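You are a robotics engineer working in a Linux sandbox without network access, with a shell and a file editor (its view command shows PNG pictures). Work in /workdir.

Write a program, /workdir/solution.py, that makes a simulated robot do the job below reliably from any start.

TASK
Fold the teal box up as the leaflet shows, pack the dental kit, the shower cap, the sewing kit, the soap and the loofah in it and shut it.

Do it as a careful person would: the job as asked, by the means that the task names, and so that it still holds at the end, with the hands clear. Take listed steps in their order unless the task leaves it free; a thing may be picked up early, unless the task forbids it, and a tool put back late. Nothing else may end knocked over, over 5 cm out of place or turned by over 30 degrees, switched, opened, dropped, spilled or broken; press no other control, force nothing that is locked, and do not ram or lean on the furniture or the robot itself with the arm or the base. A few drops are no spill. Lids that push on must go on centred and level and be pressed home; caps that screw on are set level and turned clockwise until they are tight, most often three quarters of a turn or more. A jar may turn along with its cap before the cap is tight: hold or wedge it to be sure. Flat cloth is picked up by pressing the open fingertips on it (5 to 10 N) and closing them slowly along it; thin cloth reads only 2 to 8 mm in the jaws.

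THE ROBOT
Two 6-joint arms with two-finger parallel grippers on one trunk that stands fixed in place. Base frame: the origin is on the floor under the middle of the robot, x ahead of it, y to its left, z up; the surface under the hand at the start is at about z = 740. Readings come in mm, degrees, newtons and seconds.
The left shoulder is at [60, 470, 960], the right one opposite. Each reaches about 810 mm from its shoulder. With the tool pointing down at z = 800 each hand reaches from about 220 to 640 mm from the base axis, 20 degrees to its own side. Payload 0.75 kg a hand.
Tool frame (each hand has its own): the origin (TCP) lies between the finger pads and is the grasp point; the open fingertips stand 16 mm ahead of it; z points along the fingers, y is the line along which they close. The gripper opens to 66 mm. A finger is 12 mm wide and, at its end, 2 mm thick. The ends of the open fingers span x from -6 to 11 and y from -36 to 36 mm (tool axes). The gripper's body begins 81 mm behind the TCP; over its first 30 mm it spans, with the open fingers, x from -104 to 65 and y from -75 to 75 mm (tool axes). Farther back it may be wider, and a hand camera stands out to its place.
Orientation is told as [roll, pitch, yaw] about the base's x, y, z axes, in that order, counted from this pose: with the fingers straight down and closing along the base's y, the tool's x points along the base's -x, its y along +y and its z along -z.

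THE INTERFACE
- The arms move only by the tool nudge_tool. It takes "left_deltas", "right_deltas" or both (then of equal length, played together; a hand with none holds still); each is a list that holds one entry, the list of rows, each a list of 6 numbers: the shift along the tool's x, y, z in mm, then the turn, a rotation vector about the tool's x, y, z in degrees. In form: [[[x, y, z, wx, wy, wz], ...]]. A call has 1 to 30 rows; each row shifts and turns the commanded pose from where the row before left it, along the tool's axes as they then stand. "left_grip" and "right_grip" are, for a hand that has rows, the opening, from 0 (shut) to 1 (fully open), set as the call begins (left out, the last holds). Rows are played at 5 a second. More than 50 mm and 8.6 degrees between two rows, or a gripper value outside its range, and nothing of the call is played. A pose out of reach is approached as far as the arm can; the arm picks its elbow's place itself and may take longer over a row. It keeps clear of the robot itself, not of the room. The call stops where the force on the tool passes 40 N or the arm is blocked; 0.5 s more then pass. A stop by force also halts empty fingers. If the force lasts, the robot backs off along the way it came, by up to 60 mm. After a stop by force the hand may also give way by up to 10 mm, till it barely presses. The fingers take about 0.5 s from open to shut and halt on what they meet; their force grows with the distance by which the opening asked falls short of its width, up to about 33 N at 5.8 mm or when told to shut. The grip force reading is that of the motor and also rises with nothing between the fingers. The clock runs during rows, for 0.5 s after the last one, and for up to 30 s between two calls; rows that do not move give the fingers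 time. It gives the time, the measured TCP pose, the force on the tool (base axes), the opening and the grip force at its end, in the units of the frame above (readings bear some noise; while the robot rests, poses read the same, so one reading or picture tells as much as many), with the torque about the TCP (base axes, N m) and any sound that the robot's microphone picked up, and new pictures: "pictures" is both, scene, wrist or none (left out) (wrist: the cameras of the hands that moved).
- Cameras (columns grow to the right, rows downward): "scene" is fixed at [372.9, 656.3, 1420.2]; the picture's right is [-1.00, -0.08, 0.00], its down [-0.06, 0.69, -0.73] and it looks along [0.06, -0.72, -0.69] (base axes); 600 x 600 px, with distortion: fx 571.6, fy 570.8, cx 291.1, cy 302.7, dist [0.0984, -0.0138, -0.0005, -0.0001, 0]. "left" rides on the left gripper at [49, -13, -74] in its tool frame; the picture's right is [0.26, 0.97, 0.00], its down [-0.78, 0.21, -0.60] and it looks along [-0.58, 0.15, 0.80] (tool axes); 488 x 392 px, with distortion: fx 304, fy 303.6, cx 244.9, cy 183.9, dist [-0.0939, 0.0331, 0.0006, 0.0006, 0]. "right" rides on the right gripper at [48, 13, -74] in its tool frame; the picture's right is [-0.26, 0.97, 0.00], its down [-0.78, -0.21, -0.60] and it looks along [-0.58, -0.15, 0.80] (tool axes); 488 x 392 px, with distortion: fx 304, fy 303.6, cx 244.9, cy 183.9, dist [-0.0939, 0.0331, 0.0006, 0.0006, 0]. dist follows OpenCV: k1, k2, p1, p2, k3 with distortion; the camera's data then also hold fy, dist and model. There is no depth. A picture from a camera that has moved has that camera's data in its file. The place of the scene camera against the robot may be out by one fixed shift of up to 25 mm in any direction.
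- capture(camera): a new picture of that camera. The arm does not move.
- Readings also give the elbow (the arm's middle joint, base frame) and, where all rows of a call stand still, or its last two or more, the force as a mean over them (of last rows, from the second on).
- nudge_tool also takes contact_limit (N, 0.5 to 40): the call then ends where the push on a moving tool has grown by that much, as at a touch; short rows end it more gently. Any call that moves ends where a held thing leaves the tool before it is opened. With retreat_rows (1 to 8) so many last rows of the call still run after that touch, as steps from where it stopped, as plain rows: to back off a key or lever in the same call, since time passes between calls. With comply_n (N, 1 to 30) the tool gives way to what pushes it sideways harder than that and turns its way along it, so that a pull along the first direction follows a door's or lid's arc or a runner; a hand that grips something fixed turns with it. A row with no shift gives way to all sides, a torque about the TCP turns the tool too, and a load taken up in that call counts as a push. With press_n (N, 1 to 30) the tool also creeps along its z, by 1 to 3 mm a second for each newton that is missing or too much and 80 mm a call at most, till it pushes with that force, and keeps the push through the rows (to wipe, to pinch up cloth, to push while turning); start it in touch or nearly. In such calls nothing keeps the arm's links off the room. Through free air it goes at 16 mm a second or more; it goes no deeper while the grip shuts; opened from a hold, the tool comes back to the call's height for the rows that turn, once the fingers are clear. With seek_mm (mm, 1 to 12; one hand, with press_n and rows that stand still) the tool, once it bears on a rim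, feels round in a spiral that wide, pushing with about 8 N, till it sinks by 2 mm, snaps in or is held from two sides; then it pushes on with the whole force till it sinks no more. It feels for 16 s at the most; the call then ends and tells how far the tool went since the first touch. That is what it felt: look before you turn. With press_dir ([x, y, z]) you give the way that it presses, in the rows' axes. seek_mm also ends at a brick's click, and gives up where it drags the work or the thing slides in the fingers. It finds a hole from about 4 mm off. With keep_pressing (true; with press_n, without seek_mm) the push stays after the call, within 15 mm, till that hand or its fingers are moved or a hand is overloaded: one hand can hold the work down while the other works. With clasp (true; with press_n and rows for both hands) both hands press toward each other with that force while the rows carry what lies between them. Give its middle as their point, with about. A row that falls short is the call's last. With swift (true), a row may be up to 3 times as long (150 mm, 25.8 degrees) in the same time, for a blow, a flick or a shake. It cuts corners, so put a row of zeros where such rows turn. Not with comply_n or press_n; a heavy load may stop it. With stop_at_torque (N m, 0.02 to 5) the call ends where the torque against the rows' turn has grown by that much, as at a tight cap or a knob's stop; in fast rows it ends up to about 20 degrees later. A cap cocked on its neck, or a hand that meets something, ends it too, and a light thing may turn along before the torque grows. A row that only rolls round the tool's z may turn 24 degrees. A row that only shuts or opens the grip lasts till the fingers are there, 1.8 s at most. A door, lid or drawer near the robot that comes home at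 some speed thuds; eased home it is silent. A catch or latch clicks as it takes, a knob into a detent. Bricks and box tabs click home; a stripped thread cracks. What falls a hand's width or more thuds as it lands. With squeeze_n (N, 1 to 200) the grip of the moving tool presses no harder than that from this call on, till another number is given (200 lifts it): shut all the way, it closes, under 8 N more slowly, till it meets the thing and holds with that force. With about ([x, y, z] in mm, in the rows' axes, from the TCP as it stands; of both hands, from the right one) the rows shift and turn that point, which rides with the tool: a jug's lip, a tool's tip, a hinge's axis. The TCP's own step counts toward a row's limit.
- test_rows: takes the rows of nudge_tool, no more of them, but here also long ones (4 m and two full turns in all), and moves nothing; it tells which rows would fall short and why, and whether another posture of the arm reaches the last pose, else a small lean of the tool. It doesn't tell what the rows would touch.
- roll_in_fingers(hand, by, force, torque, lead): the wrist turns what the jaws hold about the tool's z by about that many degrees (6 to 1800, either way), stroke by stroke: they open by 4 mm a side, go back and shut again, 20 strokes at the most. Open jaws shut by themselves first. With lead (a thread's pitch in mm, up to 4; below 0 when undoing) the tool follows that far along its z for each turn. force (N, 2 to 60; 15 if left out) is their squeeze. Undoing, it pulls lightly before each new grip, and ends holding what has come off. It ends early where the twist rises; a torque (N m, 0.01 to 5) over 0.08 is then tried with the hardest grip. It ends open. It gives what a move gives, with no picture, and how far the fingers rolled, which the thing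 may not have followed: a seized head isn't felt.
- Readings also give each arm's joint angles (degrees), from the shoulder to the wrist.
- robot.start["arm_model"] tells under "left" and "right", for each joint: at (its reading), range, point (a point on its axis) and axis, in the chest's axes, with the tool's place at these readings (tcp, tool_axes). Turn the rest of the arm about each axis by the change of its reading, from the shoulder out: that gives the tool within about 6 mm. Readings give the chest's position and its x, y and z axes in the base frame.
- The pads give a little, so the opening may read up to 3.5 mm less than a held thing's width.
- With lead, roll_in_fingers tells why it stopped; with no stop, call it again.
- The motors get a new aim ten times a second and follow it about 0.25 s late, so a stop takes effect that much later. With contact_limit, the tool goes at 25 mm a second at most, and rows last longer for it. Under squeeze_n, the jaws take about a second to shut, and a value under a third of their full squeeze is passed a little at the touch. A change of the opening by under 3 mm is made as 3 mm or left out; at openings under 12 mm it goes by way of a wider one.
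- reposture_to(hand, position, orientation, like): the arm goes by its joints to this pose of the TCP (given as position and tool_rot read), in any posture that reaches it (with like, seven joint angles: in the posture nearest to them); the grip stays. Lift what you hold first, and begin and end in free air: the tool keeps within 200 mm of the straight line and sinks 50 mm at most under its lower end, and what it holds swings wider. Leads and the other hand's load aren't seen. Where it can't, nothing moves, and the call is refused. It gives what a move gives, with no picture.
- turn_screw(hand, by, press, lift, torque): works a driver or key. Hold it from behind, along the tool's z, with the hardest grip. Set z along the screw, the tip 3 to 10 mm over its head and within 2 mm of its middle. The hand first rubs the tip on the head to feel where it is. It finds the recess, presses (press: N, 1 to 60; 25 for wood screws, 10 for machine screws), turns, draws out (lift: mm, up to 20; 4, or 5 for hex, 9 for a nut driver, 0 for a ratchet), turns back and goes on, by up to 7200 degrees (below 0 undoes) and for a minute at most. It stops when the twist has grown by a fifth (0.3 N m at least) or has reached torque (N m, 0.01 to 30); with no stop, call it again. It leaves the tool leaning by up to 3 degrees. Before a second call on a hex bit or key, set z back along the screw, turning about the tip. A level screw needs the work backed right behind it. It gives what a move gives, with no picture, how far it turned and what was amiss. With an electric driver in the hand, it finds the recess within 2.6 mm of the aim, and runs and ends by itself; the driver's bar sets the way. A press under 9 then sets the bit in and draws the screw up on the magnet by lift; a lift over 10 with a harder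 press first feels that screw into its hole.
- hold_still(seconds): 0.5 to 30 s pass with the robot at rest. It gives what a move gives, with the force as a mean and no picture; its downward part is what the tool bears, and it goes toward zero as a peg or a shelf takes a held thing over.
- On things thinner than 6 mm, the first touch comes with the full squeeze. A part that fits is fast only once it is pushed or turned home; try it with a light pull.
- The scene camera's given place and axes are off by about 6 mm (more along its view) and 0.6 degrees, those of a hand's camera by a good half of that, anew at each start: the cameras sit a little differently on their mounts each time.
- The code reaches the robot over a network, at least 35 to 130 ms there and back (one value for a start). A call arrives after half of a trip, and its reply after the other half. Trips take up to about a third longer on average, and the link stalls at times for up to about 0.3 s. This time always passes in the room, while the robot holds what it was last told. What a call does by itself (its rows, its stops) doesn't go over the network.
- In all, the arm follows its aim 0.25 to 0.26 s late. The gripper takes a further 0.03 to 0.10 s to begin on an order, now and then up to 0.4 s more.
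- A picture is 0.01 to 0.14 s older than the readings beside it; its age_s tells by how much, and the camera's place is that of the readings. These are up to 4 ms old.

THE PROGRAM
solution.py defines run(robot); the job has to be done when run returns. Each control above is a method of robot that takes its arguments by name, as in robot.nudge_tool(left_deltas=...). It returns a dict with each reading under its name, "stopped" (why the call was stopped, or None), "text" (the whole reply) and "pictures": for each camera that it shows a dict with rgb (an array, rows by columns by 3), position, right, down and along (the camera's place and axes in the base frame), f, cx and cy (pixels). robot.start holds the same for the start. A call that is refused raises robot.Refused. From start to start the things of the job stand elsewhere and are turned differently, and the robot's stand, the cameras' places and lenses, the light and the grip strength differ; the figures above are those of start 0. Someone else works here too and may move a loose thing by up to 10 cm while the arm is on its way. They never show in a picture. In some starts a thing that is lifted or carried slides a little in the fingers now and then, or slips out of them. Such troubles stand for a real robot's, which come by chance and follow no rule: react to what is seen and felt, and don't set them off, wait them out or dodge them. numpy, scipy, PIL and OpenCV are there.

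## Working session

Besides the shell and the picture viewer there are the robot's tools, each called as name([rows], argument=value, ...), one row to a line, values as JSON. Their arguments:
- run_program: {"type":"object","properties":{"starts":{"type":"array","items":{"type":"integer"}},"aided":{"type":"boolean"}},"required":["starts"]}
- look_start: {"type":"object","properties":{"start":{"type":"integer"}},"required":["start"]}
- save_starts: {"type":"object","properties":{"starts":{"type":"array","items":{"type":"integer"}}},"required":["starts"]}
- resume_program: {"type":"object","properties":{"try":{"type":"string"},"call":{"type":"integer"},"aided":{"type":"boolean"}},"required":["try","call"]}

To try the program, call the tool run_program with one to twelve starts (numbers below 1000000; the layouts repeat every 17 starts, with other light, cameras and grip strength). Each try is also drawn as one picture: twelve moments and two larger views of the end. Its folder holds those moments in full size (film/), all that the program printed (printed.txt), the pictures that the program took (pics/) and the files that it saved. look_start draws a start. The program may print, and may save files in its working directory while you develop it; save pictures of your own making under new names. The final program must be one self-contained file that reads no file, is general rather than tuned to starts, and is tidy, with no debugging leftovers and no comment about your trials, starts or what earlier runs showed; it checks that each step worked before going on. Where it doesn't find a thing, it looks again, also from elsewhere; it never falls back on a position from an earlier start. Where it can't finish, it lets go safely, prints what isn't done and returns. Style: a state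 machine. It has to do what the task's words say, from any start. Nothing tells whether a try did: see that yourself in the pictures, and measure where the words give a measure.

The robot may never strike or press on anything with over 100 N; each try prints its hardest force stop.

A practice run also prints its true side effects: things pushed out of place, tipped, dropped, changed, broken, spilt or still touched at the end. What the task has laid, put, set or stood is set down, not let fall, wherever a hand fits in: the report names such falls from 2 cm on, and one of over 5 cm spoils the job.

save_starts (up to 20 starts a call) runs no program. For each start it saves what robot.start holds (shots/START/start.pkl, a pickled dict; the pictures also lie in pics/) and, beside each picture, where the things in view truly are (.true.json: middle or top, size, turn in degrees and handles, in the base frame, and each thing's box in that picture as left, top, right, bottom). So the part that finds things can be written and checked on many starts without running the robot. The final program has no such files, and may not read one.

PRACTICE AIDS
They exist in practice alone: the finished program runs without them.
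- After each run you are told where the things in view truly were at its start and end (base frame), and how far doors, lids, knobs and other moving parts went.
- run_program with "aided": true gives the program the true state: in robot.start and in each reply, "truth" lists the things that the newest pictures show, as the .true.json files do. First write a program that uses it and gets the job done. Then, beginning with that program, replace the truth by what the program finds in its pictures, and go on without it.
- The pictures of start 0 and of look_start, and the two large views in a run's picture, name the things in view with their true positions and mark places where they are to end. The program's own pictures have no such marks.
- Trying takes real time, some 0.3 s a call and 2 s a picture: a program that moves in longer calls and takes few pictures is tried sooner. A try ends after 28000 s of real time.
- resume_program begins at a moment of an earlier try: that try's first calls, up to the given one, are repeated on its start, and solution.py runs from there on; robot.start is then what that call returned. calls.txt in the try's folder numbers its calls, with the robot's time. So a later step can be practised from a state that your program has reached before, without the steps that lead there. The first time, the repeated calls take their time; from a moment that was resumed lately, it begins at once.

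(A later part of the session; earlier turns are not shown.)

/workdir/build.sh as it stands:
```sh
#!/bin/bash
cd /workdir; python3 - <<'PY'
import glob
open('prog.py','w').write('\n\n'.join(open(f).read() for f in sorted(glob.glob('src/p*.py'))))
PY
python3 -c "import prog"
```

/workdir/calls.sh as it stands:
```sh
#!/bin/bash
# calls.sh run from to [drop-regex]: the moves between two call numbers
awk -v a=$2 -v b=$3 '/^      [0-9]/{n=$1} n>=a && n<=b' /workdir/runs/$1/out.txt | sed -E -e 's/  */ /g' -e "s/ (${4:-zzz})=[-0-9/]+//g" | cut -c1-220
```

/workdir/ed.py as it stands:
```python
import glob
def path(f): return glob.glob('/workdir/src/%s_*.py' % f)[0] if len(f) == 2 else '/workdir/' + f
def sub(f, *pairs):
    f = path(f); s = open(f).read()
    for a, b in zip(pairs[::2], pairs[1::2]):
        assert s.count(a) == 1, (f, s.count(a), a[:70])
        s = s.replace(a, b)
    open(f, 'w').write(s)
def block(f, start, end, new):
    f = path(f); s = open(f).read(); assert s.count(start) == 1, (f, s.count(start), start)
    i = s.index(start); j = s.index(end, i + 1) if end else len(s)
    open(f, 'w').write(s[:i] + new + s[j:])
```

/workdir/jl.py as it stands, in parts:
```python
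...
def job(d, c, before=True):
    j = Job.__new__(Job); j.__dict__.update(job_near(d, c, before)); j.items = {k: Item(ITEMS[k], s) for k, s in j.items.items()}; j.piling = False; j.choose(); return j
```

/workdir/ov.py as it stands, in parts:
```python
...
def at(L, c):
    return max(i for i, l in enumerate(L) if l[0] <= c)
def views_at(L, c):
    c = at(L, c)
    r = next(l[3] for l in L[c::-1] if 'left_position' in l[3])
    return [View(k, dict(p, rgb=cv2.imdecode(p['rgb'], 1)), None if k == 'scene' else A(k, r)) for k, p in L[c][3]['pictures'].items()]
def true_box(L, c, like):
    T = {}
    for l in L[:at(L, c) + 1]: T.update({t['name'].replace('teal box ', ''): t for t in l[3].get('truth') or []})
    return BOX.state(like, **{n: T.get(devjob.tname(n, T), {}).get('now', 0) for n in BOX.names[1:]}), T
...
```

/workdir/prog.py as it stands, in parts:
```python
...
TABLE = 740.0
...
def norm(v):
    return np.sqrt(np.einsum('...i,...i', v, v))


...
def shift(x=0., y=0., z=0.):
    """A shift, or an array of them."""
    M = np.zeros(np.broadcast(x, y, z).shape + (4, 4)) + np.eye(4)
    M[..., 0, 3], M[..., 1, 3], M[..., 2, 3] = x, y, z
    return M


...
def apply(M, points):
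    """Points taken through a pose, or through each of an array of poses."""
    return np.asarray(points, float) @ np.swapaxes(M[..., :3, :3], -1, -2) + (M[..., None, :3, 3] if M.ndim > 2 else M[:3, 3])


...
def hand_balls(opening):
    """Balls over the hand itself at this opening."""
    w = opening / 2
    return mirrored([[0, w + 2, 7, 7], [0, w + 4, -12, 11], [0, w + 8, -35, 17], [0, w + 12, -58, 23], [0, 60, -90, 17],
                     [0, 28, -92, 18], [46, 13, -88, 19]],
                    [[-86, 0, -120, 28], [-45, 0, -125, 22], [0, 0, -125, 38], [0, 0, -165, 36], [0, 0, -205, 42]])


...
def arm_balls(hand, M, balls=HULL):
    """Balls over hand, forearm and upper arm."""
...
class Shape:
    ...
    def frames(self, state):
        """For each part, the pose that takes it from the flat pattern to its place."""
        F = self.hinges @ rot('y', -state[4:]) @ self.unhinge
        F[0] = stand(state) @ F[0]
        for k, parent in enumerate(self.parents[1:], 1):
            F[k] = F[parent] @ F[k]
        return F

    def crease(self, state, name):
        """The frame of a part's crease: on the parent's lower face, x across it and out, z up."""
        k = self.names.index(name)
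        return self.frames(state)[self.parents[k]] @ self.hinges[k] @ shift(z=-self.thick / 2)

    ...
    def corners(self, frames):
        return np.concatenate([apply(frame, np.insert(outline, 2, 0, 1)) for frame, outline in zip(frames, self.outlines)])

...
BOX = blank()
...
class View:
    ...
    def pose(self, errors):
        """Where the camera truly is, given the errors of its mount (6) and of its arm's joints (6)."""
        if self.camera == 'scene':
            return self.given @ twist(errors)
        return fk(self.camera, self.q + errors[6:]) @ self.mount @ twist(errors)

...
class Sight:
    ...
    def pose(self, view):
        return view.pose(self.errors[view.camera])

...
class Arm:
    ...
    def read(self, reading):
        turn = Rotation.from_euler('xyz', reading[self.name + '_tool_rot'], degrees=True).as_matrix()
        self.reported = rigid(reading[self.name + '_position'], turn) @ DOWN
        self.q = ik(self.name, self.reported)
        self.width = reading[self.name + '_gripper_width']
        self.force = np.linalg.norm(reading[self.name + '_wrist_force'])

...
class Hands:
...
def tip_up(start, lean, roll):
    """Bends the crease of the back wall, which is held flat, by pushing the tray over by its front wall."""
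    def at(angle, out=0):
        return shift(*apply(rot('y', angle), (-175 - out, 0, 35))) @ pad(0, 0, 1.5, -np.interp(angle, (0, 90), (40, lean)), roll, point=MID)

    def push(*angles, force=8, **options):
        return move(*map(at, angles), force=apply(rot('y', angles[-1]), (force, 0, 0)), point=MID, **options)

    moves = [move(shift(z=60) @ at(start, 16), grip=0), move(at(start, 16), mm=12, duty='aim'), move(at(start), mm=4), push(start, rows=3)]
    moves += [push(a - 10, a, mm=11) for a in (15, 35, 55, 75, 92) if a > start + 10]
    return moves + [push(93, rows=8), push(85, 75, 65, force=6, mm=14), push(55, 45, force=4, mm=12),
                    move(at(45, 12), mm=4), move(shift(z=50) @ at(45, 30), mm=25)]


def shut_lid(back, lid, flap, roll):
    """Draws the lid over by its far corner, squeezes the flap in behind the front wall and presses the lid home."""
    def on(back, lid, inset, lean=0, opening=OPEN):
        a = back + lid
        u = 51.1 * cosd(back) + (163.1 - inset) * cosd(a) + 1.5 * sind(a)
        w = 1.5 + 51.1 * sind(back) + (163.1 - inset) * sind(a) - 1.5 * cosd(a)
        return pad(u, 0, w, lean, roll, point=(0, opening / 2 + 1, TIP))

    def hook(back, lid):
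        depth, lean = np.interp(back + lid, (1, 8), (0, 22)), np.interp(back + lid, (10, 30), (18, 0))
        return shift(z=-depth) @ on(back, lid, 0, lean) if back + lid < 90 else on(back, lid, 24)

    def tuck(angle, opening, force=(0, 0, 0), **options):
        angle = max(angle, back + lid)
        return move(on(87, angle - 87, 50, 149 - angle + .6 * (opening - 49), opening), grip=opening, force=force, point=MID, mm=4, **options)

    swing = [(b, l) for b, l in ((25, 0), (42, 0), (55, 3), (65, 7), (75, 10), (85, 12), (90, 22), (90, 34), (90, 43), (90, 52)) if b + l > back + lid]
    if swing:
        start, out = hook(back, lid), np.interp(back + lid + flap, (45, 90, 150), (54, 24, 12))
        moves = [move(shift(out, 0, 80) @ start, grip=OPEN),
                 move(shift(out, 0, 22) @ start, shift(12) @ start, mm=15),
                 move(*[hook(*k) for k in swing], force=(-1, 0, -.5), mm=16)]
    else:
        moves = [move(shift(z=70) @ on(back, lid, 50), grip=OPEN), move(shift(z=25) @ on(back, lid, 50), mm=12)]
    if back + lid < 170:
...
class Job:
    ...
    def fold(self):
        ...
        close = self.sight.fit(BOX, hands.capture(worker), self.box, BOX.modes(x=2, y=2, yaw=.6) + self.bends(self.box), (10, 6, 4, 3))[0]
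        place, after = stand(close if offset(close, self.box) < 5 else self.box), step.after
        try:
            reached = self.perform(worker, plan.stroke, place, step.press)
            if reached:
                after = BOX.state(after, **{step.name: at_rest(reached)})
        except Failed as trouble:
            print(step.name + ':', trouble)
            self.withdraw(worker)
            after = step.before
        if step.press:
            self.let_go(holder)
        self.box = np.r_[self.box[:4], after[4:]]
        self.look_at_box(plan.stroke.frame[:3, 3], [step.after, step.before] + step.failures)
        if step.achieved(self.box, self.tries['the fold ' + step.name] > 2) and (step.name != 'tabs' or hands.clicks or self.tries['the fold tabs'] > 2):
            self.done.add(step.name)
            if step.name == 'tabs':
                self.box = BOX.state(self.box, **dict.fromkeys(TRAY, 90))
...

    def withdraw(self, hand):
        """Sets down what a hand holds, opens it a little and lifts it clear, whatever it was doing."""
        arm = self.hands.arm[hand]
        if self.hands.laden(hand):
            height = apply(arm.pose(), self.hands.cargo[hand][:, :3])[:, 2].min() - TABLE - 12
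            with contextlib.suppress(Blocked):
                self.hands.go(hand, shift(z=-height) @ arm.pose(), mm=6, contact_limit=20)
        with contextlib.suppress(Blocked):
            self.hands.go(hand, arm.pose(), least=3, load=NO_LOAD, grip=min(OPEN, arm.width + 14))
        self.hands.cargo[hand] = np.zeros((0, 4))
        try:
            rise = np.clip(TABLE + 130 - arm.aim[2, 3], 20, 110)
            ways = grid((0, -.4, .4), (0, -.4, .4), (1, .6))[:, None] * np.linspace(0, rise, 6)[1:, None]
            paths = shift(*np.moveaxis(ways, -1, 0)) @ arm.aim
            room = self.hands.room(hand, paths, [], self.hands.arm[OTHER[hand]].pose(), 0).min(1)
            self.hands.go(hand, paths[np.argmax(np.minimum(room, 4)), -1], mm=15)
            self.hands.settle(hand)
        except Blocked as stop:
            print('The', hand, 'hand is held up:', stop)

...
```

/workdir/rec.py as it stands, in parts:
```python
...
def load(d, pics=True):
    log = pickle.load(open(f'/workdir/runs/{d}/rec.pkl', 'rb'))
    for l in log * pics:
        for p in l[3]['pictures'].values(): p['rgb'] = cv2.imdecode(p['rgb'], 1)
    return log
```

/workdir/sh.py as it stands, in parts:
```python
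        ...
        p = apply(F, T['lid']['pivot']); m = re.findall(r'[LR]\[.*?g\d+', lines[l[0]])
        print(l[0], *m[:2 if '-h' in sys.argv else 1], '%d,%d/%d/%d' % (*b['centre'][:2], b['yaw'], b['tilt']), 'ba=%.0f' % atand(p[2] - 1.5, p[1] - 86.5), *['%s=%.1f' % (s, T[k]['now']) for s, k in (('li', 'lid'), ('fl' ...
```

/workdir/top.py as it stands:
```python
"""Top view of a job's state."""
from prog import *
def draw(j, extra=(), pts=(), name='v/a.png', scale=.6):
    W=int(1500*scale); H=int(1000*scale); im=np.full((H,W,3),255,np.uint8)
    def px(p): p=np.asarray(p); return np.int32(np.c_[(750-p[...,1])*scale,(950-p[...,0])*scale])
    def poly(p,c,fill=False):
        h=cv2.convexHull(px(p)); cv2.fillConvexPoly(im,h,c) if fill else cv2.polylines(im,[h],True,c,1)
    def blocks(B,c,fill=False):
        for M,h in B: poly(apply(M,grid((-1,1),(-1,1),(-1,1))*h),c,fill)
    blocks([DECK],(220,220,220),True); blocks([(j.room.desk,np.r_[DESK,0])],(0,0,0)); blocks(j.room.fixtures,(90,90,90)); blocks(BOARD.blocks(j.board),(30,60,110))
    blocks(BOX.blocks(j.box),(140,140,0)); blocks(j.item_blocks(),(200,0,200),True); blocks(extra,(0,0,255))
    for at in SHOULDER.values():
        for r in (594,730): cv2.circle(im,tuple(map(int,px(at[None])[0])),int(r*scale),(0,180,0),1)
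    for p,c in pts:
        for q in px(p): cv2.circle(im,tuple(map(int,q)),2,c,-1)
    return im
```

View /workdir/v/a.png

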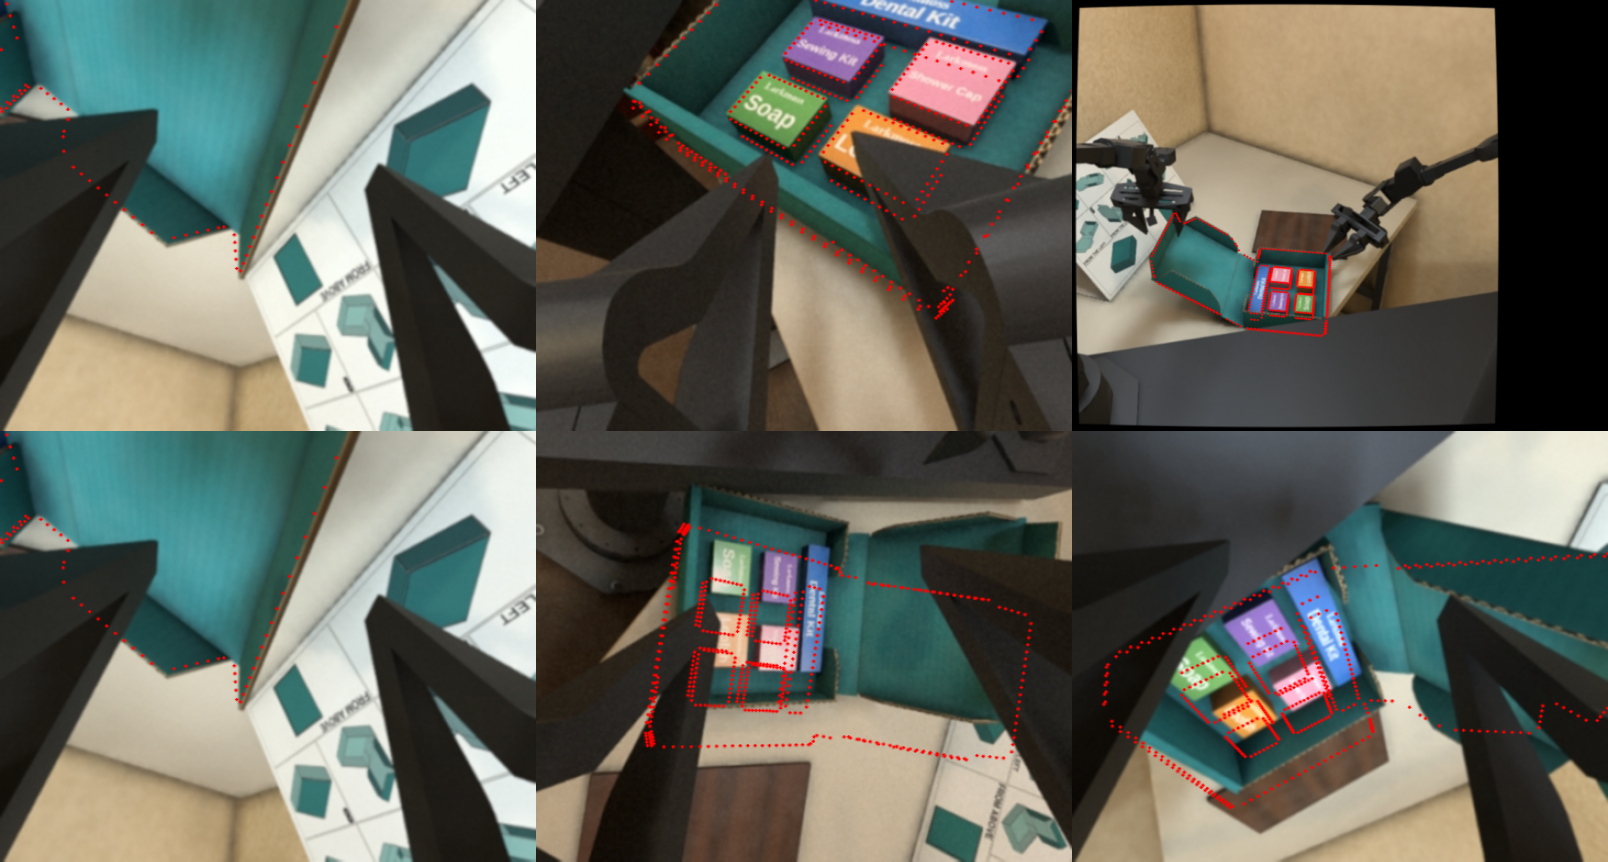

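```bash
cd /workdir && cat jl.py; cat > t1.py <<'E'
from ov import *
from jl import job
for d,c0,cs in (('094_start133',709,range(720,726)),('094_start130',596,range(607,612)),('094_start145',714,range(724,732))):
    j=job(d,c0); L=rec.load(d,False)
    for c in cs:
        r=L[at(L,c)][3]
        if 'left_position' not in r: continue
        P={}
        for h in HANDS:
            a=j.hands.arm[h]; a.read(r); P[h]=a.pose()
        F=inv(BOX.crease(j.box,'back'))
        A,B=arm_balls('left',P['left'],hand_balls(66)),arm_balls('right',P['right'],hand_balls(0))
        D=norm(A[0][:,None]-B[0])-A[1][:,None]-B[1]
        T={t['name'].replace('teal box ',''):t for t in r['truth']}
        print(d,c,'apart %.0f'%D.min(),np.unravel_index(D.argmin(),D.shape),'deck %.0f'%gap(A,[DECK]),'outer',apply(F@P['left'],[(0,33,16),(0,-33,16)]).round().tolist(),'z',(F@P['left'])[:3,2].round(2).tolist(),'tq',r['left_wrist_torque'],r['left_wrist_force'],r['left_gripper_force'],{k:T[k]['now'] for k in ('back wall','lid','lid flap') if k in T})
E
python3 t1.py | sed 's/np.int64//g'
```

```text
"""load a saved job for offline planning"""
from ov import *
import top
def job(d, c, before=True):
    j = Job.__new__(Job); j.__dict__.update(job_near(d, c, before)); j.items = {k: Item(ITEMS[k], s) for k, s in j.items.items()}; j.piling = False; j.choose(); return j
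094_start133 720 apart 283 ((10), (0)) deck 99 outer [[194.0, 18.0, 91.0], [128.0, 17.0, 91.0]] z [0.0, -0.2, -0.98] tq [0.11, 0.2, 0.06] [1.2, 0.1, 2.1] 0.1 {'back wall': 33.1, 'lid': -0.8, 'lid flap': 54.5}
094_start133 721 apart 86 ((7), (13)) deck 99 outer [[-108.0, 15.0, 139.0], [-174.0, 14.0, 139.0]] z [0.0, -0.21, -0.98] tq [0.18, 0.09, 0.05] [-3.2, 8.3, 0.7] 0.5 {'lid': 52.5, 'lid flap': 54.5}
094_start133 722 apart 103 ((7), (13)) deck 99 outer [[-88.0, 16.0, 144.0], [-152.0, 17.0, 161.0]] z [-0.25, -0.23, -0.94] tq [4.29, -0.75, 1.46] [-6.2, 2.1, 31.1] 3.9 {'lid': 58.4, 'lid flap': 44.6}
094_start133 723 apart 100 ((7), (13)) deck 99 outer [[-93.0, 17.0, 147.0], [-157.0, 18.0, 162.0]] z [-0.23, -0.24, -0.94] tq [1.55, -0.16, 0.34] [1.2, -3.1, 10.0] 11.2 {'lid': 49.7, 'lid flap': 47.9}
094_start133 724 apart 101 ((7), (13)) deck 99 outer [[-94.0, 17.0, 148.0], [-158.0, 18.0, 164.0]] z [-0.24, -0.24, -0.94] tq [1.32, -0.19, 0.26] [0.7, -5.0, 8.4] 11.3 {'lid': 46.7, 'lid flap': 48.4}
094_start133 725 apart 106 ((7), (13)) deck 99 outer [[-89.0, 15.0, 164.0], [-153.0, 16.0, 179.0]] z [-0.24, -0.23, -0.94] tq [-0.12, -0.21, -0.02] [0.3, 0.0, -4.2] 0.1 {'lid': 43.6, 'lid flap': 49.7}
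094_start130 607 apart 284 ((10), (0)) deck 99 outer [[194.0, 14.0, 91.0], [128.0, 14.0, 91.0]] z [-0.0, -0.21, -0.98] tq [0.0, 0.14, 0.03] [1.7, -0.8, 2.8] 0.0 {'back wall': 33.7, 'lid': -1.0, 'lid flap': 59.5}
094_start130 608 apart 85 ((7), (13)) deck 99 outer [[-107.0, 14.0, 140.0], [-173.0, 14.0, 140.0]] z [0.0, -0.21, -0.98] tq [0.18, 0.09, 0.02] [-3.3, 9.0, 1.3] 0.5 {'lid': 52.2, 'lid flap': 59.5}
094_start130 609 apart 96 ((7), (8)) deck 99 outer [[-88.0, 15.0, 118.0], [-152.0, 18.0, 133.0]] z [-0.24, -0.21, -0.95] tq [0.14, 0.06, 0.0] [3.2, -9.2, 0.5] 0.4 {'back wall': 88.1, 'lid': 58.2, 'lid flap': 67.1}
094_start130 610 apart 85 ((7), (7)) deck 99 outer [[-85.0, 16.0, 113.0], [-151.0, 18.0, 119.0]] z [-0.1, -0.2, -0.98] tq [-0.26, 0.06, 0.03] [-5.2, 5.7, 1.5] 1.5 {'back wall': 84.0, 'lid': 67.1, 'lid flap': 82.8}
094_start130 611 apart 77 ((7), (7)) deck 99 outer [[-84.0, 17.0, 109.0], [-150.0, 18.0, 108.0]] z [0.03, -0.2, -0.98] tq [-0.37, 0.11, -0.01] [-6.1, 2.6, 2.5] 2.5 {'back wall': 84.5, 'lid': 69.3, 'lid flap': 108.7}
094_start145 725 apart 326 ((0), (7)) deck 99 outer [[143.0, -13.0, 174.0], [209.0, -13.0, 174.0]] z [-0.0, 0.21, -0.98] tq [0.03, -0.17, -0.01] [6.0, -1.5, -0.9] 0.1 {'lid': -0.9, 'lid flap': 60.7}
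094_start145 726 apart 285 ((3), (7)) deck 99 outer [[127.0, -13.0, 94.0], [193.0, -13.0, 94.0]] z [-0.0, 0.22, -0.98] tq [0.04, 0.13, -0.05] [1.0, 0.6, 3.1] 0.0 {'back wall': 33.6, 'lid': -0.9, 'lid flap': 60.7}
094_start145 727 apart 88 ((0), (6)) deck 99 outer [[-175.0, -15.0, 140.0], [-109.0, -15.0, 140.0]] z [-0.0, 0.21, -0.98] tq [0.2, 0.11, -0.04] [-9.2, 6.3, 1.0] 0.7 {'lid': 52.7, 'lid flap': 60.7}
094_start145 728 apart 96 ((0), (1)) deck 99 outer [[-152.0, -16.0, 134.0], [-88.0, -13.0, 118.0]] z [-0.24, 0.2, -0.95] tq [0.1, 0.11, -0.1] [8.3, -6.0, 0.4] 0.6 {'lid': 58.3, 'lid flap': 68.4}
094_start145 729 apart 85 ((0), (0)) deck 99 outer [[-152.0, -17.0, 119.0], [-86.0, -16.0, 112.0]] z [-0.1, 0.21, -0.97] tq [-0.19, -0.12, -0.01] [-6.8, 2.0, 0.9] 1.5 {'lid': 67.2, 'lid flap': 83.5}
094_start145 730 apart 79 ((0), (0)) deck 99 outer [[-150.0, -17.0, 109.0], [-84.0, -18.0, 111.0]] z [0.03, 0.21, -0.98] tq [-0.25, -0.21, 0.02] [-4.6, 0.3, 3.3] 2.4 {'lid': 68.9, 'lid flap': 109.4}
094_start145 731 apart 72 ((0), (0)) deck 99 outer [[-154.0, -17.0, 99.0], [-88.0, -18.0, 105.0]] z [0.09, 0.2, -0.97] tq [-0.28, -0.21, 0.03] [-4.4, 0.9, 2.5] 2.1 {'lid': 72.1, 'lid flap': 111.1}
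```

```bash
cd /workdir && ./calls.sh 094_start133 737 830 'fr|to|in|R|L|rfe|lfe' | grep -v -E 'see [0-9]+ (dental|shower|sewing|soap|loofah)' | cut -c1-200
```

```text
 738 L[-17 179 240] e[-2 0 -2] F[4 -3 2] g66 R[47 -80 84] e[2 -2 -4] F[-1 -2 2] g39 294,85,742/-13/0 li=26 fl=50 rbe=89 rw=96 lw=96
 743 R[48 -78 69] e[2 0 1] F[-3 -4 3] g0 294,85,742/-13/0 li=26 fl=50 rbe=89 rw=96 lw=96
 744 R[43 -78 58] e[-2 0 0] F[-4 -6 4] g0 294,85,742/-13/0 li=26 fl=50 rbe=89 rw=96 lw=96
 745 R[44 -77 57] e[-1 2 -2] F[0 0 24] g0 294,85,741/-13/0 li=26 fl=50 rbe=89 rw=96 lw=96
 747 L[93 2 241] e[-1 2 -1] F[-3 -5 1] g66 R[-163 -59 57] e[2 1 -2] F[-2 2 24] g0 294,85,741/-13/0 li=26 fl=50 rbe=89 rw=96 lw=96
 748 L[86 1 159] e[-1 1 -3] F[-1 -1 3] g66 R[-163 -59 57] e[2 1 -2] F[0 2 25] g0 294,85,741/-13/0 ba=41 li=26 fl=50 rw=96 lw=96
 749 L[-143 2 138] e[-2 2 -1] F[8 5 2] g66 R[-163 -59 57] e[2 1 -2] F[-2 1 24] g0 294,85,741/-13/0 li=54 fl=50 rw=96 lw=96
 750 L[-133 3 146] e[-12 1 19] F[-13 -5 13] g66 R[-163 -59 57] e[2 1 -2] F[4 -2 24] g0 294,85,741/-13/0 li=62 fl=26 rw=96 lw=96
 751 L[-138 3 133] e[-16 3 15] F[-13 0 16] g66 R[-161 -58 57] e[4 2 -2] F[6 -2 24] g0 295,88,741/-14/0 li=66 fl=29 rw=95 lw=96
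 752 L[-137 4 127] e[-18 5 16] F[-15 1 18] g65 R[-161 -57 57] e[4 3 -2] F[10 -3 22] g0 295,89,741/-15/0 li=66 fl=42 rw=95 lw=96
 753 L[-95 -12 85] e[26 -11 -17] F[6 4 1] g52 R[-176 -54 32] e[-10 6 -26] F[-1 3 13] g0 322,157,742/-11/0 li=82 fl=20 rw=95 lw=96
shut: the box has slipped from under the fingers
 754 L[1 5 70] e[5 13 -14] F[1 -3 3] g66 322,158,742/-11/0 li=85 fl=40 rw=95 lw=96
 755 L[4 7 102] e[8 16 -13] F[0 1 -4] g66 322,158,742/-11/0 li=72 fl=43 rw=95 lw=96
 757 R[39 -83 44] e[-6 -4 -15] F[-1 -1 -3] g0 322,157,742/-11/0 li=72 fl=43 rw=95 lw=96
 758 R[70 -110 139] e[-3 -3 -6] F[2 4 -5] g0 322,157,742/-11/0 li=72 fl=43 rw=95 lw=96
 759 L[-168 13 151] e[-1 -1 -2] F[1 -1 3] g66 R[-42 -67 276] e[-1 0 -3] F[-4 -8 -2] g66 322,157,742/-11/0 ba=46 li=42 fl=43 lbe=89 lw=96
 see 762 box [324.1 154.4 -10.6 0. ] err [ 2.1 -2.6] 0.4 tilt 0 moved 77 ba=43/46 li=44/42 fl=59/43 rbe=90/89 rw=96/95 lbe=90/89 lw=96/96
== 762 t1288 real2294 inspect
 763 L[-84 -29 303] e[0 -1 -3] F[0 -1 4] g66 322,157,742/-11/0 li=42 fl=43 rw=95 lbe=89 lw=96
 764 R[-30 -152 277] e[2 0 -2] F[-5 -9 -2] g66 322,157,742/-11/0 li=42 fl=43 rw=95 lbe=89 lw=96
 see 767 box [324.2 155. -10.7 0. ] err [ 2.2 -2. ] 0.3 tilt 0 moved 1 ba=42/46 li=46/42 fl=43/43 rbe=90/89 rw=96/95 lbe=90/89 lw=95/96
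== 767 t1295 real2301 fold shut left margin 17
 768 L[-45 114 256] e[0 0 -1] F[5 -3 2] g66 R[11 -79 87] e[-4 -2 -1] F[-1 -2 2] g0 322,157,742/-11/0 li=42 fl=43 rbe=89 lw=96
 772 R[13 -77 68] e[-2 1 0] F[-5 -7 3] g0 322,157,742/-11/0 li=42 fl=43 rbe=89 lw=96
 773 R[17 -76 63] e[2 1 5] F[-4 -7 6] g0 322,157,741/-11/0 li=42 fl=43 rbe=89 lw=96
 774 R[19 -75 62] e[4 3 4] F[0 0 25] g0 322,157,741/-11/0 li=42 fl=43 rbe=89 lw=96
 776 L[28 2 255] e[0 1 -2] F[-3 -5 0] g66 R[-161 -64 62] e[3 -4 4] F[0 1 25] g0 322,157,741/-11/0 li=42 fl=43 rbe=89 lw=96
 777 L[25 3 174] e[0 2 -3] F[-1 0 3] g66 R[-161 -64 62] e[3 -4 4] F[1 2 24] g0 322,157,741/-11/0 li=42 fl=43 lbe=89 lw=96
 778 L[-142 2 139] e[1 1 0] F[7 3 4] g66 R[-164 -68 61] e[-1 -8 2] F[-4 0 26] g1 325,147,741/-10/0 li=61 fl=43 rw=93 lw=94
 779 L[-137 1 151] e[-14 -2 24] F[-15 -4 18] g66 R[-164 -67 61] e[0 -7 2] F[0 1 26] g0 326,149,741/-11/0 li=61 fl=18 rw=93 lw=94
 780 L[-142 9 127] e[-19 8 10] F[-14 1 14] g66 R[-159 -58 61] e[5 3 3] F[10 0 21] g0 325,156,741/-16/0 li=68 fl=19 rw=92 lw=93
 781 L[-143 11 119] e[-22 11 9] F[-17 2 17] g66 R[-159 -57 61] e[5 3 3] F[15 -3 21] g0 325,156,741/-16/0 li=69 fl=29 rw=92 lw=93
 782 L[-143 10 114] e[-18 10 12] F[-5 14 33] g66 R[-159 -57 61] e[5 3 2] F[11 1 20] g0 326,157,741/-17/0 li=71 fl=28 rw=92 lw=93
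 STOP stopped in row 2 (left hand): the force on the tool passed its limit at 48 N (the readings are from after the stop); the commanded pose is now the measured one
 783 L[-146 9 113] e[0 0 0] F[-5 -2 0] g64 R[-158 -58 61] e[0 0 0] F[3 -2 1] g0 326,157,742/-17/0 li=72 fl=22 rw=92 lw=93
shut: stopped in row 2 (left hand): the force on the tool passed its limit at 48 N (the readings are from after the stop); the commanded pose is now the measured one
 784 L[-54 -60 113] e[0 0 0] F[2 -2 -2] g64 326,157,742/-17/0 li=72 fl=22 rw=92 lw=93
 785 L[-54 -58 135] e[0 1 3] F[0 0 -5] g66 326,157,742/-17/0 li=65 fl=35 rw=92 lw=93
 787 R[13 -71 61] e[-1 0 0] F[4 7 -2] g0 326,157,742/-17/0 li=65 fl=35 rw=92 lw=93
 788 R[41 -101 150] e[0 -1 3] F[2 4 -4] g0 326,157,742/-17/0 li=65 fl=35 rw=92 lw=93
 789 L[-173 -27 151] e[-3 1 -2] F[3 -5 -2] g66 R[28 -149 204] e[-3 0 1] F[2 11 0] g66 326,157,742/-17/0 li=42 fl=35 lbe=89 lw=93
 see 793 box [328.8 156.4 -17.1 0. ] err [ 2.8 -0.6] -0.1 tilt 0 moved 20 ba=46/46 li=40/42 fl=54/35 rbe=90/89 rw=93/92 lbe=90/89 lw=94/93
== 793 t1329 real2343 inspect
 794 L[55 -5 311] e[0 0 -2] F[-5 1 -1] g66 326,157,742/-17/0 li=42 fl=35 rw=92 lw=93
 795 R[28 -29 226] e[-1 -1 0] F[-2 -11 0] g66 326,157,742/-17/0 li=42 fl=35 rw=92 lw=93
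 see 798 box [328.5 155.2 -17.2 0. ] err [ 2.5 -1.8] -0.2 tilt 0 moved 1 ba=43/46 li=42/42 fl=54/35 rbe=90/89 rw=91/92 lbe=90/89 lw=92/93
== 798 t1339 real2352 fold shut left margin 17
 799 L[-46 120 256] e[-1 1 -1] F[6 -3 2] g66 326,157,742/-17/0 li=42 fl=35 rw=92 lbe=89 lw=93
 801 R[12 -80 85] e[-3 -2 -3] F[-2 -5 3] g0 326,157,742/-17/0 li=42 fl=35 rbe=89 lw=93
 805 R[13 -77 69] e[-2 0 2] F[-3 -8 3] g0 326,157,742/-17/0 li=42 fl=35 rbe=89 lw=93
 806 R[17 -78 57] e[2 0 -1] F[-4 -8 3] g0 326,157,742/-17/0 li=42 fl=35 rbe=89 lw=93
 807 R[18 -77 57] e[3 0 -2] F[-2 -2 23] g0 326,157,741/-17/0 li=42 fl=35 rbe=89 lw=93
 809 L[34 2 256] e[2 1 -1] F[-3 -6 1] g66 R[-163 -63 57] e[0 -3 -2] F[-3 3 22] g0 326,157,741/-17/0 li=42 fl=35 rbe=89 lw=93
 810 L[31 4 174] e[2 3 -3] F[0 -2 3] g66 R[-163 -63 57] e[0 -3 -2] F[-3 3 23] g0 326,157,741/-17/0 li=42 fl=35 lbe=89 lw=93
 811 L[-142 2 138] e[2 1 -1] F[6 5 4] g66 R[-165 -67 55] e[-1 -6 -3] F[-3 1 23] g0 327,150,741/-17/0 li=62 fl=35 rw=95 lw=92
 812 L[-138 3 144] e[-15 -1 18] F[-15 -4 11] g66 R[-164 -65 55] e[0 -5 -3] F[-2 2 23] g0 329,152,741/-19/0 li=63 fl=12 rw=95 lw=92
 813 L[-143 6 125] e[-19 4 8] F[-13 3 12] g66 R[-162 -61 56] e[2 -1 -3] F[7 2 20] g0 331,156,741/-22/0 li=69 fl=14 rw=95 lw=91
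 814 L[-143 7 116] e[-22 7 6] F[-16 2 14] g66 R[-161 -61 56] e[3 0 -3] F[13 0 17] g0 332,156,741/-23/0 li=70 fl=24 rw=95 lw=91
 815 L[-144 6 107] e[-19 7 5] F[-10 12 26] g66 R[-160 -61 56] e[4 0 -3] F[12 1 17] g0 335,157,741/-24/0 li=73 fl=23 rw=94 lw=90
 STOP stopped in row 3 (left hand): the force on the tool passed its limit at 42 N (the readings are from after the stop); the commanded pose is now the measured one
 816 L[-147 4 105] e[0 0 0] F[-6 -4 -1] g64 R[-160 -62 56] e[0 0 0] F[3 -1 0] g0 336,157,742/-24/0 li=74 fl=14 rw=94 lw=90
shut: stopped in row 3 (left hand): the force on the tool passed its limit at 42 N (the readings are from after the stop); the commanded pose is now the measured one
 817 L[-49 -60 106] e[0 0 1] F[3 -4 -2] g64 335,157,742/-24/0 li=74 fl=15 rw=94 lw=90
 818 L[-50 -58 129] e[-1 3 4] F[1 1 -5] g66 335,157,742/-24/0 li=66 fl=30 rw=94 lw=90
 820 R[17 -73 56] e[0 0 0] F[3 6 -3] g0 335,157,742/-24/0 li=66 fl=30 rw=94 lw=90
 821 R[45 -100 146] e[0 2 3] F[2 4 -4] g0 335,156,742/-24/0 li=66 fl=30 rw=94 lw=90
 822 L[-224 59 145] e[-4 2 2] F[2 -5 -2] g66 R[-87 -116 246] e[-1 -3 0] F[0 0 -3] g66 335,156,742/-24/0 ba=46 li=43 fl=31 lbe=89 lw=90
 see 826 box [336.4 154.5 -23.5 0. ] err [ 1.4 -1.5] 0.5 tilt 0 moved 20 ba=47/46 li=41/43 fl=55/31 rbe=90/89 rw=95/94 lbe=90/89 lw=91/90
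== 826 t1382 real2407 inspect
 827 L[-214 -5 239] e[-3 2 1] F[0 0 -4] g66 335,156,742/-24/0 li=43 fl=31 lbe=89 lw=90
 828 R[-32 -26 226] e[-1 -1 0] F[1 1 3] g66 335,156,742/-24/0 li=43 fl=31 rw=94 lbe=89 lw=90
 see 831 box [337.1 154.8 -23.9 0. ] err [ 2.1 -1.2] 0.1 tilt 0 moved 1 ba=44/46 li=44/43 fl=55/31 rbe=90/89 rw=97/94 lbe=90/89 lw=91/90
== 831 t1391 real2416 fold shut left margin 17
```

```bash
cd /workdir && python3 - <<'E'
from ed import *
sub('p5', '''    """Draws the lid over by its far corner, squeezes the flap in behind the front wall and presses the lid home."""''',
'''    """One finger draws the lid over; the other rises past the flap's edge and squeezes it in behind the front wall."""''',
'''        depth, lean = np.interp(back + lid, (1, 8), (0, 22)), np.interp(back + lid, (10, 30), (18, 0))
        return shift(z=-depth) @ on(back, lid, 0, lean) if back + lid < 90 else on(back, lid, 24)
''', '''        depth, lean = np.interp(back + lid, (1, 8), (0, 22)), np.interp(back + lid, (10, 30, 120, 142), (18, 0, 0, over_flap))
        return shift(z=-depth) @ on(back, lid, 0, lean) if back + lid < 90 else on(back, lid, 24, lean)
''', '''    swing = [(b, l)''', '''    over_flap = 20 if lid < 10 and flap > 48 else 30
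    swing = [(b, l)''')
sub('p8', '''            self.withdraw(worker)
''', '''            self.withdraw(worker, max(BOX.corners(BOX.frames(s))[:, 2].max() for s in step.states))
''', '''    def withdraw(self, hand):
        """Sets down what a hand holds, opens it a little and lifts it clear, whatever it was doing."""''',
'''    def withdraw(self, hand, top=0):
        """Sets down what a hand holds, opens it a little and lifts it clear, also of work that reaches up to this top."""''',
"rise = np.clip(TABLE + 130 - arm.aim[2, 3], 20, 110)", "rise = max(TABLE + max(top, 95) + 35 - arm.aim[2, 3], 20)")
E
./build.sh; echo '{"troubles": 10, "folds": 2, "real": 3600, "resume": ["094_start133/job709"]}' > cfg.json; ls runs/094_start133/job7*
```

```text
runs/094_start133/job704.pkl
runs/094_start133/job709.pkl
runs/094_start133/job733.pkl
runs/094_start133/job737.pkl
runs/094_start133/job762.pkl
runs/094_start133/job767.pkl
runs/094_start133/job793.pkl
runs/094_start133/job798.pkl
```

resume_program(try="094_start133", call=709, aided=true)

```text
start 133: the program ran to its end; ended at 1269 s after 31 calls; force stops 1, the hardest at 41 N; side effects: none; picture: runs/095_start133/film.png
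truly, at the start (base frame, mm): teal box middle [302.0, 229.0, 741.0], turned 54.0 degrees; dental kit middle [576.0, 74.0, 758.0], turned -19.0 degrees; teal box inside top [300.0, 230.0, 743.0], turned 54.0 degrees; shower cap middle [504.0, 12.0, 758.0], turned -19.0 degrees; sewing kit middle [595.0, -19.0, 756.0], turned -19.0 degrees; soap middle [475.0, -71.0, 757.0], turned -19.0 degrees; loofah middle [566.0, -102.0, 759.0], turned -19.0 degrees; teal box front wall middle [393.0, 163.0, 741.0], turned to -0.0 degrees (shut 90.0, open 0.0); teal box right side middle [376.0, 332.0, 741.0], turned to 0.0 degrees (shut 90.0, open 0.0); teal box wall top middle [416.0, 146.0, 741.0], turned to -0.0 degrees (shut 90.0, open 0.0); teal box right front ear middle [467.0, 266.0, 741.0], turned to -0.0 degrees (shut 90.0, open 0.0); teal box back wall middle [211.0, 295.0, 741.0], turned to -0.0 degrees (shut 90.0, open 0.0); teal box inner wall middle [439.0, 130.0, 741.0], turned to -0.0 degrees (shut 90.0, open 0.0); teal box left side middle [227.0, 126.0, 741.0], turned to 0.0 degrees (shut 90.0, open 0.0); teal box right back ear middle [286.0, 397.0, 741.0], turned to 0.0 degrees (shut 90.0, open 0.0); teal box left front ear middle [319.0, 60.0, 741.0], turned to -0.0 degrees (shut 90.0, open 0.0)
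truly, at the end (base frame, mm): welcome box leaflet middle [624.0, 440.0, 873.0], turned -29.0 degrees; teal box back wall middle [360.0, 148.0, 767.0], turned to 87.7 degrees (shut 90.0, open 0.0)
truly, parts that move: teal box front wall turns from 90 (shut) to 0 (open) degrees: -0 at the start, -0 to 90.5 on the way, 89.5 at the end; teal box right side turns from 90 (shut) to 0 (open) degrees: 0 at the start, 0 to 161.2 on the way, 90 at the end; teal box wall top turns from 90 (shut) to 0 (open) degrees: -0 at the start, -0 to 130.7 on the way, 95 at the end; teal box right front ear turns from 90 (shut) to 0 (open) degrees: -0 at the start, -78.6 to 160 on the way, 89.6 at the end; teal box back wall turns from 90 (shut) to 0 (open) degrees: -0 at the start, -1.6 to 90.9 on the way, 87.7 at the end; teal box inner wall turns from 90 (shut) to 0 (open) degrees: -0 at the start, -0 to 109.1 on the way, 84.1 at the end; teal box left side turns from 90 (shut) to 0 (open) degrees: 0 at the start, 0 to 161 on the way, 89.9 at the end; teal box right back ear turns from 90 (shut) to 0 (open) degrees: 0 at the start, -78.5 to 157.1 on the way, 87.6 at the end
```

```bash
cd /workdir; ./calls.sh 095_start133 700 830 'fr|to|in|R|L|rfe|lfe' | cut -c1-200;  echo '{"troubles": 10, "folds": 2, "real": 3600, "resume": ["094_start133/job767"]}' > cfg.json
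```

```text
 710 L[-18 264 173] e[-3 1 0] F[2 -1 4] g66 R[47 -81 88] e[2 -2 0] F[1 0 2] g34 334,66,741/-18/0 fl=54 rbe=90 lbe=90 lw=98
 714 R[49 -79 68] e[4 0 0] F[-5 -5 3] g4 334,66,741/-18/0 fl=54 rbe=88 rw=97 lw=98
 715 R[42 -78 58] e[-3 1 0] F[-3 -6 3] g0 334,66,741/-18/0 fl=54 rbe=88 rw=97 lw=98
 716 R[42 -76 56] e[-3 2 -3] F[-1 0 22] g0 333,64,741/-19/0 fl=54 rbe=88 rw=97 lw=98
 718 L[177 1 172] e[0 1 -1] F[1 5 -1] g66 R[-163 -57 56] e[2 3 -3] F[2 1 23] g0 333,64,741/-19/0 fl=54 rbe=88 rw=97 lw=98
 719 L[161 1 92] e[0 2 -2] F[-1 -2 4] g66 R[-163 -57 56] e[2 3 -3] F[0 0 23] g0 333,64,741/-19/0 ba=33 fl=54 rw=97 lw=98
 720 L[-139 3 149] e[0 1 -1] F[-5 -5 1] g66 R[-163 -57 56] e[2 3 -3] F[-1 0 23] g0 333,64,742/-19/0 li=53 fl=54 rw=97 lw=98
 721 L[-121 4 126] e[0 2 -1] F[-2 -2 4] g66 R[-163 -57 56] e[2 3 -3] F[3 -1 22] g0 333,64,741/-19/0 li=61 fl=63 rw=97 lw=98
 722 L[-121 2 115] e[1 1 -2] F[3 6 2] g58 R[-163 -57 56] e[2 3 -3] F[4 -1 20] g0 333,64,741/-19/0 li=67 fl=82 rw=97 lw=97
 723 L[-119 3 108] e[0 3 -2] F[1 6 2] g50 R[-163 -57 56] e[2 3 -3] F[6 -1 20] g0 333,64,741/-19/0 li=69 fl=110 rw=97 lw=97
 724 L[-120 0 100] e[3 0 -1] F[3 8 2] g49 R[-163 -57 56] e[2 3 -3] F[6 -1 22] g0 333,64,741/-19/0 li=70 fl=113 rw=96 lw=97
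 725 L[-124 -1 89] e[2 -1 -1] F[5 9 2] g50 R[-163 -57 56] e[2 3 -3] F[4 -2 22] g0 333,64,741/-19/0 li=75 fl=113 rw=96 lw=97
 726 L[-130 -3 68] e[1 -1 1] F[6 9 2] g50 R[-163 -57 56] e[2 3 -3] F[5 -2 22] g0 333,64,741/-19/0 li=83 fl=113 rw=96 lw=97
 727 L[-138 -8 71] e[3 -7 3] F[-6 -7 1] g66 R[-163 -57 56] e[2 3 -2] F[1 1 23] g0 333,63,742/-19/0 li=83 fl=99 rw=96 lw=97
 728 L[-140 -7 73] e[2 -8 4] F[-4 -5 3] g66 R[-163 -57 56] e[2 3 -3] F[1 0 20] g0 333,63,742/-19/0 li=84 fl=100 rw=96 lw=97
 729 R[-164 -57 57] e[1 3 -1] F[-4 2 4] g0 333,64,742/-18/0 li=85 fl=93 rw=96 lw=97
 730 R[-195 -86 143] e[-2 2 -1] F[1 0 -4] g0 333,64,742/-18/0 li=85 fl=92 rw=96 lw=97
 731 L[-143 -5 69] e[-1 -5 2] F[-8 -8 -1] g66 333,64,742/-18/0 li=88 fl=90 rw=96 lw=97
 732 L[-143 -3 57] e[-2 -4 -2] F[-2 -2 4] g66 333,64,742/-18/0 li=94 fl=86 rw=96 lw=97
 733 L[-143 -3 57] e[-2 -4 -2] F[-2 -3 3] g66 333,64,742/-18/0 li=94 fl=85 rw=96 lw=97
 734 L[-142 -2 66] e[-1 -3 0] F[0 -1 -5] g66 333,64,742/-18/0 li=94 fl=85 rw=96 lw=97
 735 L[-143 -4 147] e[-2 -5 -1] F[0 -1 -4] g66 333,64,742/-18/0 li=94 fl=85 rw=96 lw=97
 736 L[-152 -9 269] e[-3 3 -3] F[6 -6 0] g66 R[-27 -71 276] e[-1 -3 -4] F[3 8 0] g66 333,64,742/-18/0 li=94 fl=85 rw=96 lbe=90 lw=97
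 see 739 box [334.8 61.5 -18.2 0. ] err [ 1.8 -2.5] -0.2 tilt 0 moved 2 ba=83/88 li=96/94 fl=90/85 rbe=90/88 rw=94/96 lbe=90/90 lw=92/97
== 739 t1262 real74 finish
 740 L[-77 436 171] e[-1 -1 -3] F[7 2 1] g66 R[169 -535 174] e[-2 0 0] F[6 2 1] g66 None ba=88
The box is folded, packed and shut.
== end 740 t1268 real79 ['back', 'dental kit', 'flap', 'front', 'inner', 'left', 'left_back_ear', 'left_front_ear', 'left_wing', 'loofah', 'right', 'right_back_ear', 'right_front_ear', 'right_wing', '
```

resume_program(try="094_start133", call=767, aided=true)

```text
start 133: the program ran to its end; ended at 1429 s after 93 calls; force stops 3, the hardest at 42 N; side effects: none; picture: runs/096_start133/film.png
truly, at the start (base frame, mm): teal box middle [302.0, 229.0, 741.0], turned 54.0 degrees; dental kit middle [576.0, 74.0, 758.0], turned -19.0 degrees; teal box inside top [300.0, 230.0, 743.0], turned 54.0 degrees; shower cap middle [504.0, 12.0, 758.0], turned -19.0 degrees; sewing kit middle [595.0, -19.0, 756.0], turned -19.0 degrees; soap middle [475.0, -71.0, 757.0], turned -19.0 degrees; loofah middle [566.0, -102.0, 759.0], turned -19.0 degrees; teal box front wall middle [393.0, 163.0, 741.0], turned to -0.0 degrees (shut 90.0, open 0.0); teal box right side middle [376.0, 332.0, 741.0], turned to 0.0 degrees (shut 90.0, open 0.0); teal box wall top middle [416.0, 146.0, 741.0], turned to -0.0 degrees (shut 90.0, open 0.0); teal box right front ear middle [467.0, 266.0, 741.0], turned to -0.0 degrees (shut 90.0, open 0.0); teal box back wall middle [211.0, 295.0, 741.0], turned to -0.0 degrees (shut 90.0, open 0.0); teal box inner wall middle [439.0, 130.0, 741.0], turned to -0.0 degrees (shut 90.0, open 0.0); teal box left side middle [227.0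, 126.0, 741.0], turned to 0.0 degrees (shut 90.0, open 0.0); teal box right back ear middle [286.0, 397.0, 741.0], turned to 0.0 degrees (shut 90.0, open 0.0); teal box left front ear middle [319.0, 60.0, 741.0], turned to -0.0 degrees (shut 90.0, open 0.0)
truly, at the end (base frame, mm): teal box middle [320.0, 141.0, 742.0], turned -13.0 degrees; teal box left side middle [222.0, 163.0, 767.0], turned to 91.4 degrees (shut 90.0, open 0.0); teal box left lid wing middle [228.0, 167.0, 769.0], turned to 94.7 degrees (shut 90.0, open 0.0); teal box wall top middle [301.0, 59.0, 792.0], turned to 95.0 degrees (shut 90.0, open 0.0); teal box front wall middle [301.0, 56.0, 767.0], turned to 89.5 degrees (shut 90.0, open 0.0); teal box inner wall middle [302.0, 63.0, 767.0], turned to 84.2 degrees (shut 90.0, open 0.0); teal box lid flap middle [303.0, 67.0, 765.0], turned to 85.1 degrees (shut 90.0, open 0.0); teal box lid middle [322.0, 148.0, 789.0], turned to 94.6 degrees (shut 90.0, open 0.0); teal box right lid wing middle [414.0, 124.0, 769.0], turned to 95.0 degrees (shut 90.0, open 0.0); teal box right side middle [419.0, 118.0, 767.0], turned to 91.2 degrees (shut 90.0, open 0.0); teal box back wall middle [340.0, 226.0, 767.0], turned to 87.7 degrees (shut 90.0, open 0.0); sundries board middle [549.0, -17.0, 744.0], turned -18.0 degrees
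truly, parts that move: teal box front wall turns from 90 (shut) to 0 (open) degrees: -0 at the start, -0 to 89.5 on the way, 89.5 at the end; teal box right side turns from 90 (shut) to 0 (open) degrees: 0 at the start, 0 to 91.3 on the way, 91.2 at the end; teal box wall top turns from 90 (shut) to 0 (open) degrees: -0 at the start, -0 to 95.3 on the way, 95 at the end; teal box right front ear turns from 90 (shut) to 0 (open) degrees: -0 at the start, -0 to -0 on the way, -0 at the end; teal box back wall turns from 90 (shut) to 0 (open) degrees: -0 at the start, -0 to 87.7 on the way, 87.7 at the end; teal box inner wall turns from 90 (shut) to 0 (open) degrees: -0 at the start, -0 to 87.5 on the way, 84.2 at the end; teal box left side turns from 90 (shut) to 0 (open) degrees: 0 at the start, 0 to 91.4 on the way, 91.4 at the end; teal box right back ear turns from 90 (shut) to 0 (open) degrees: 0 at the start, 0 to 89.5 on the way, 88.7 at the end
```

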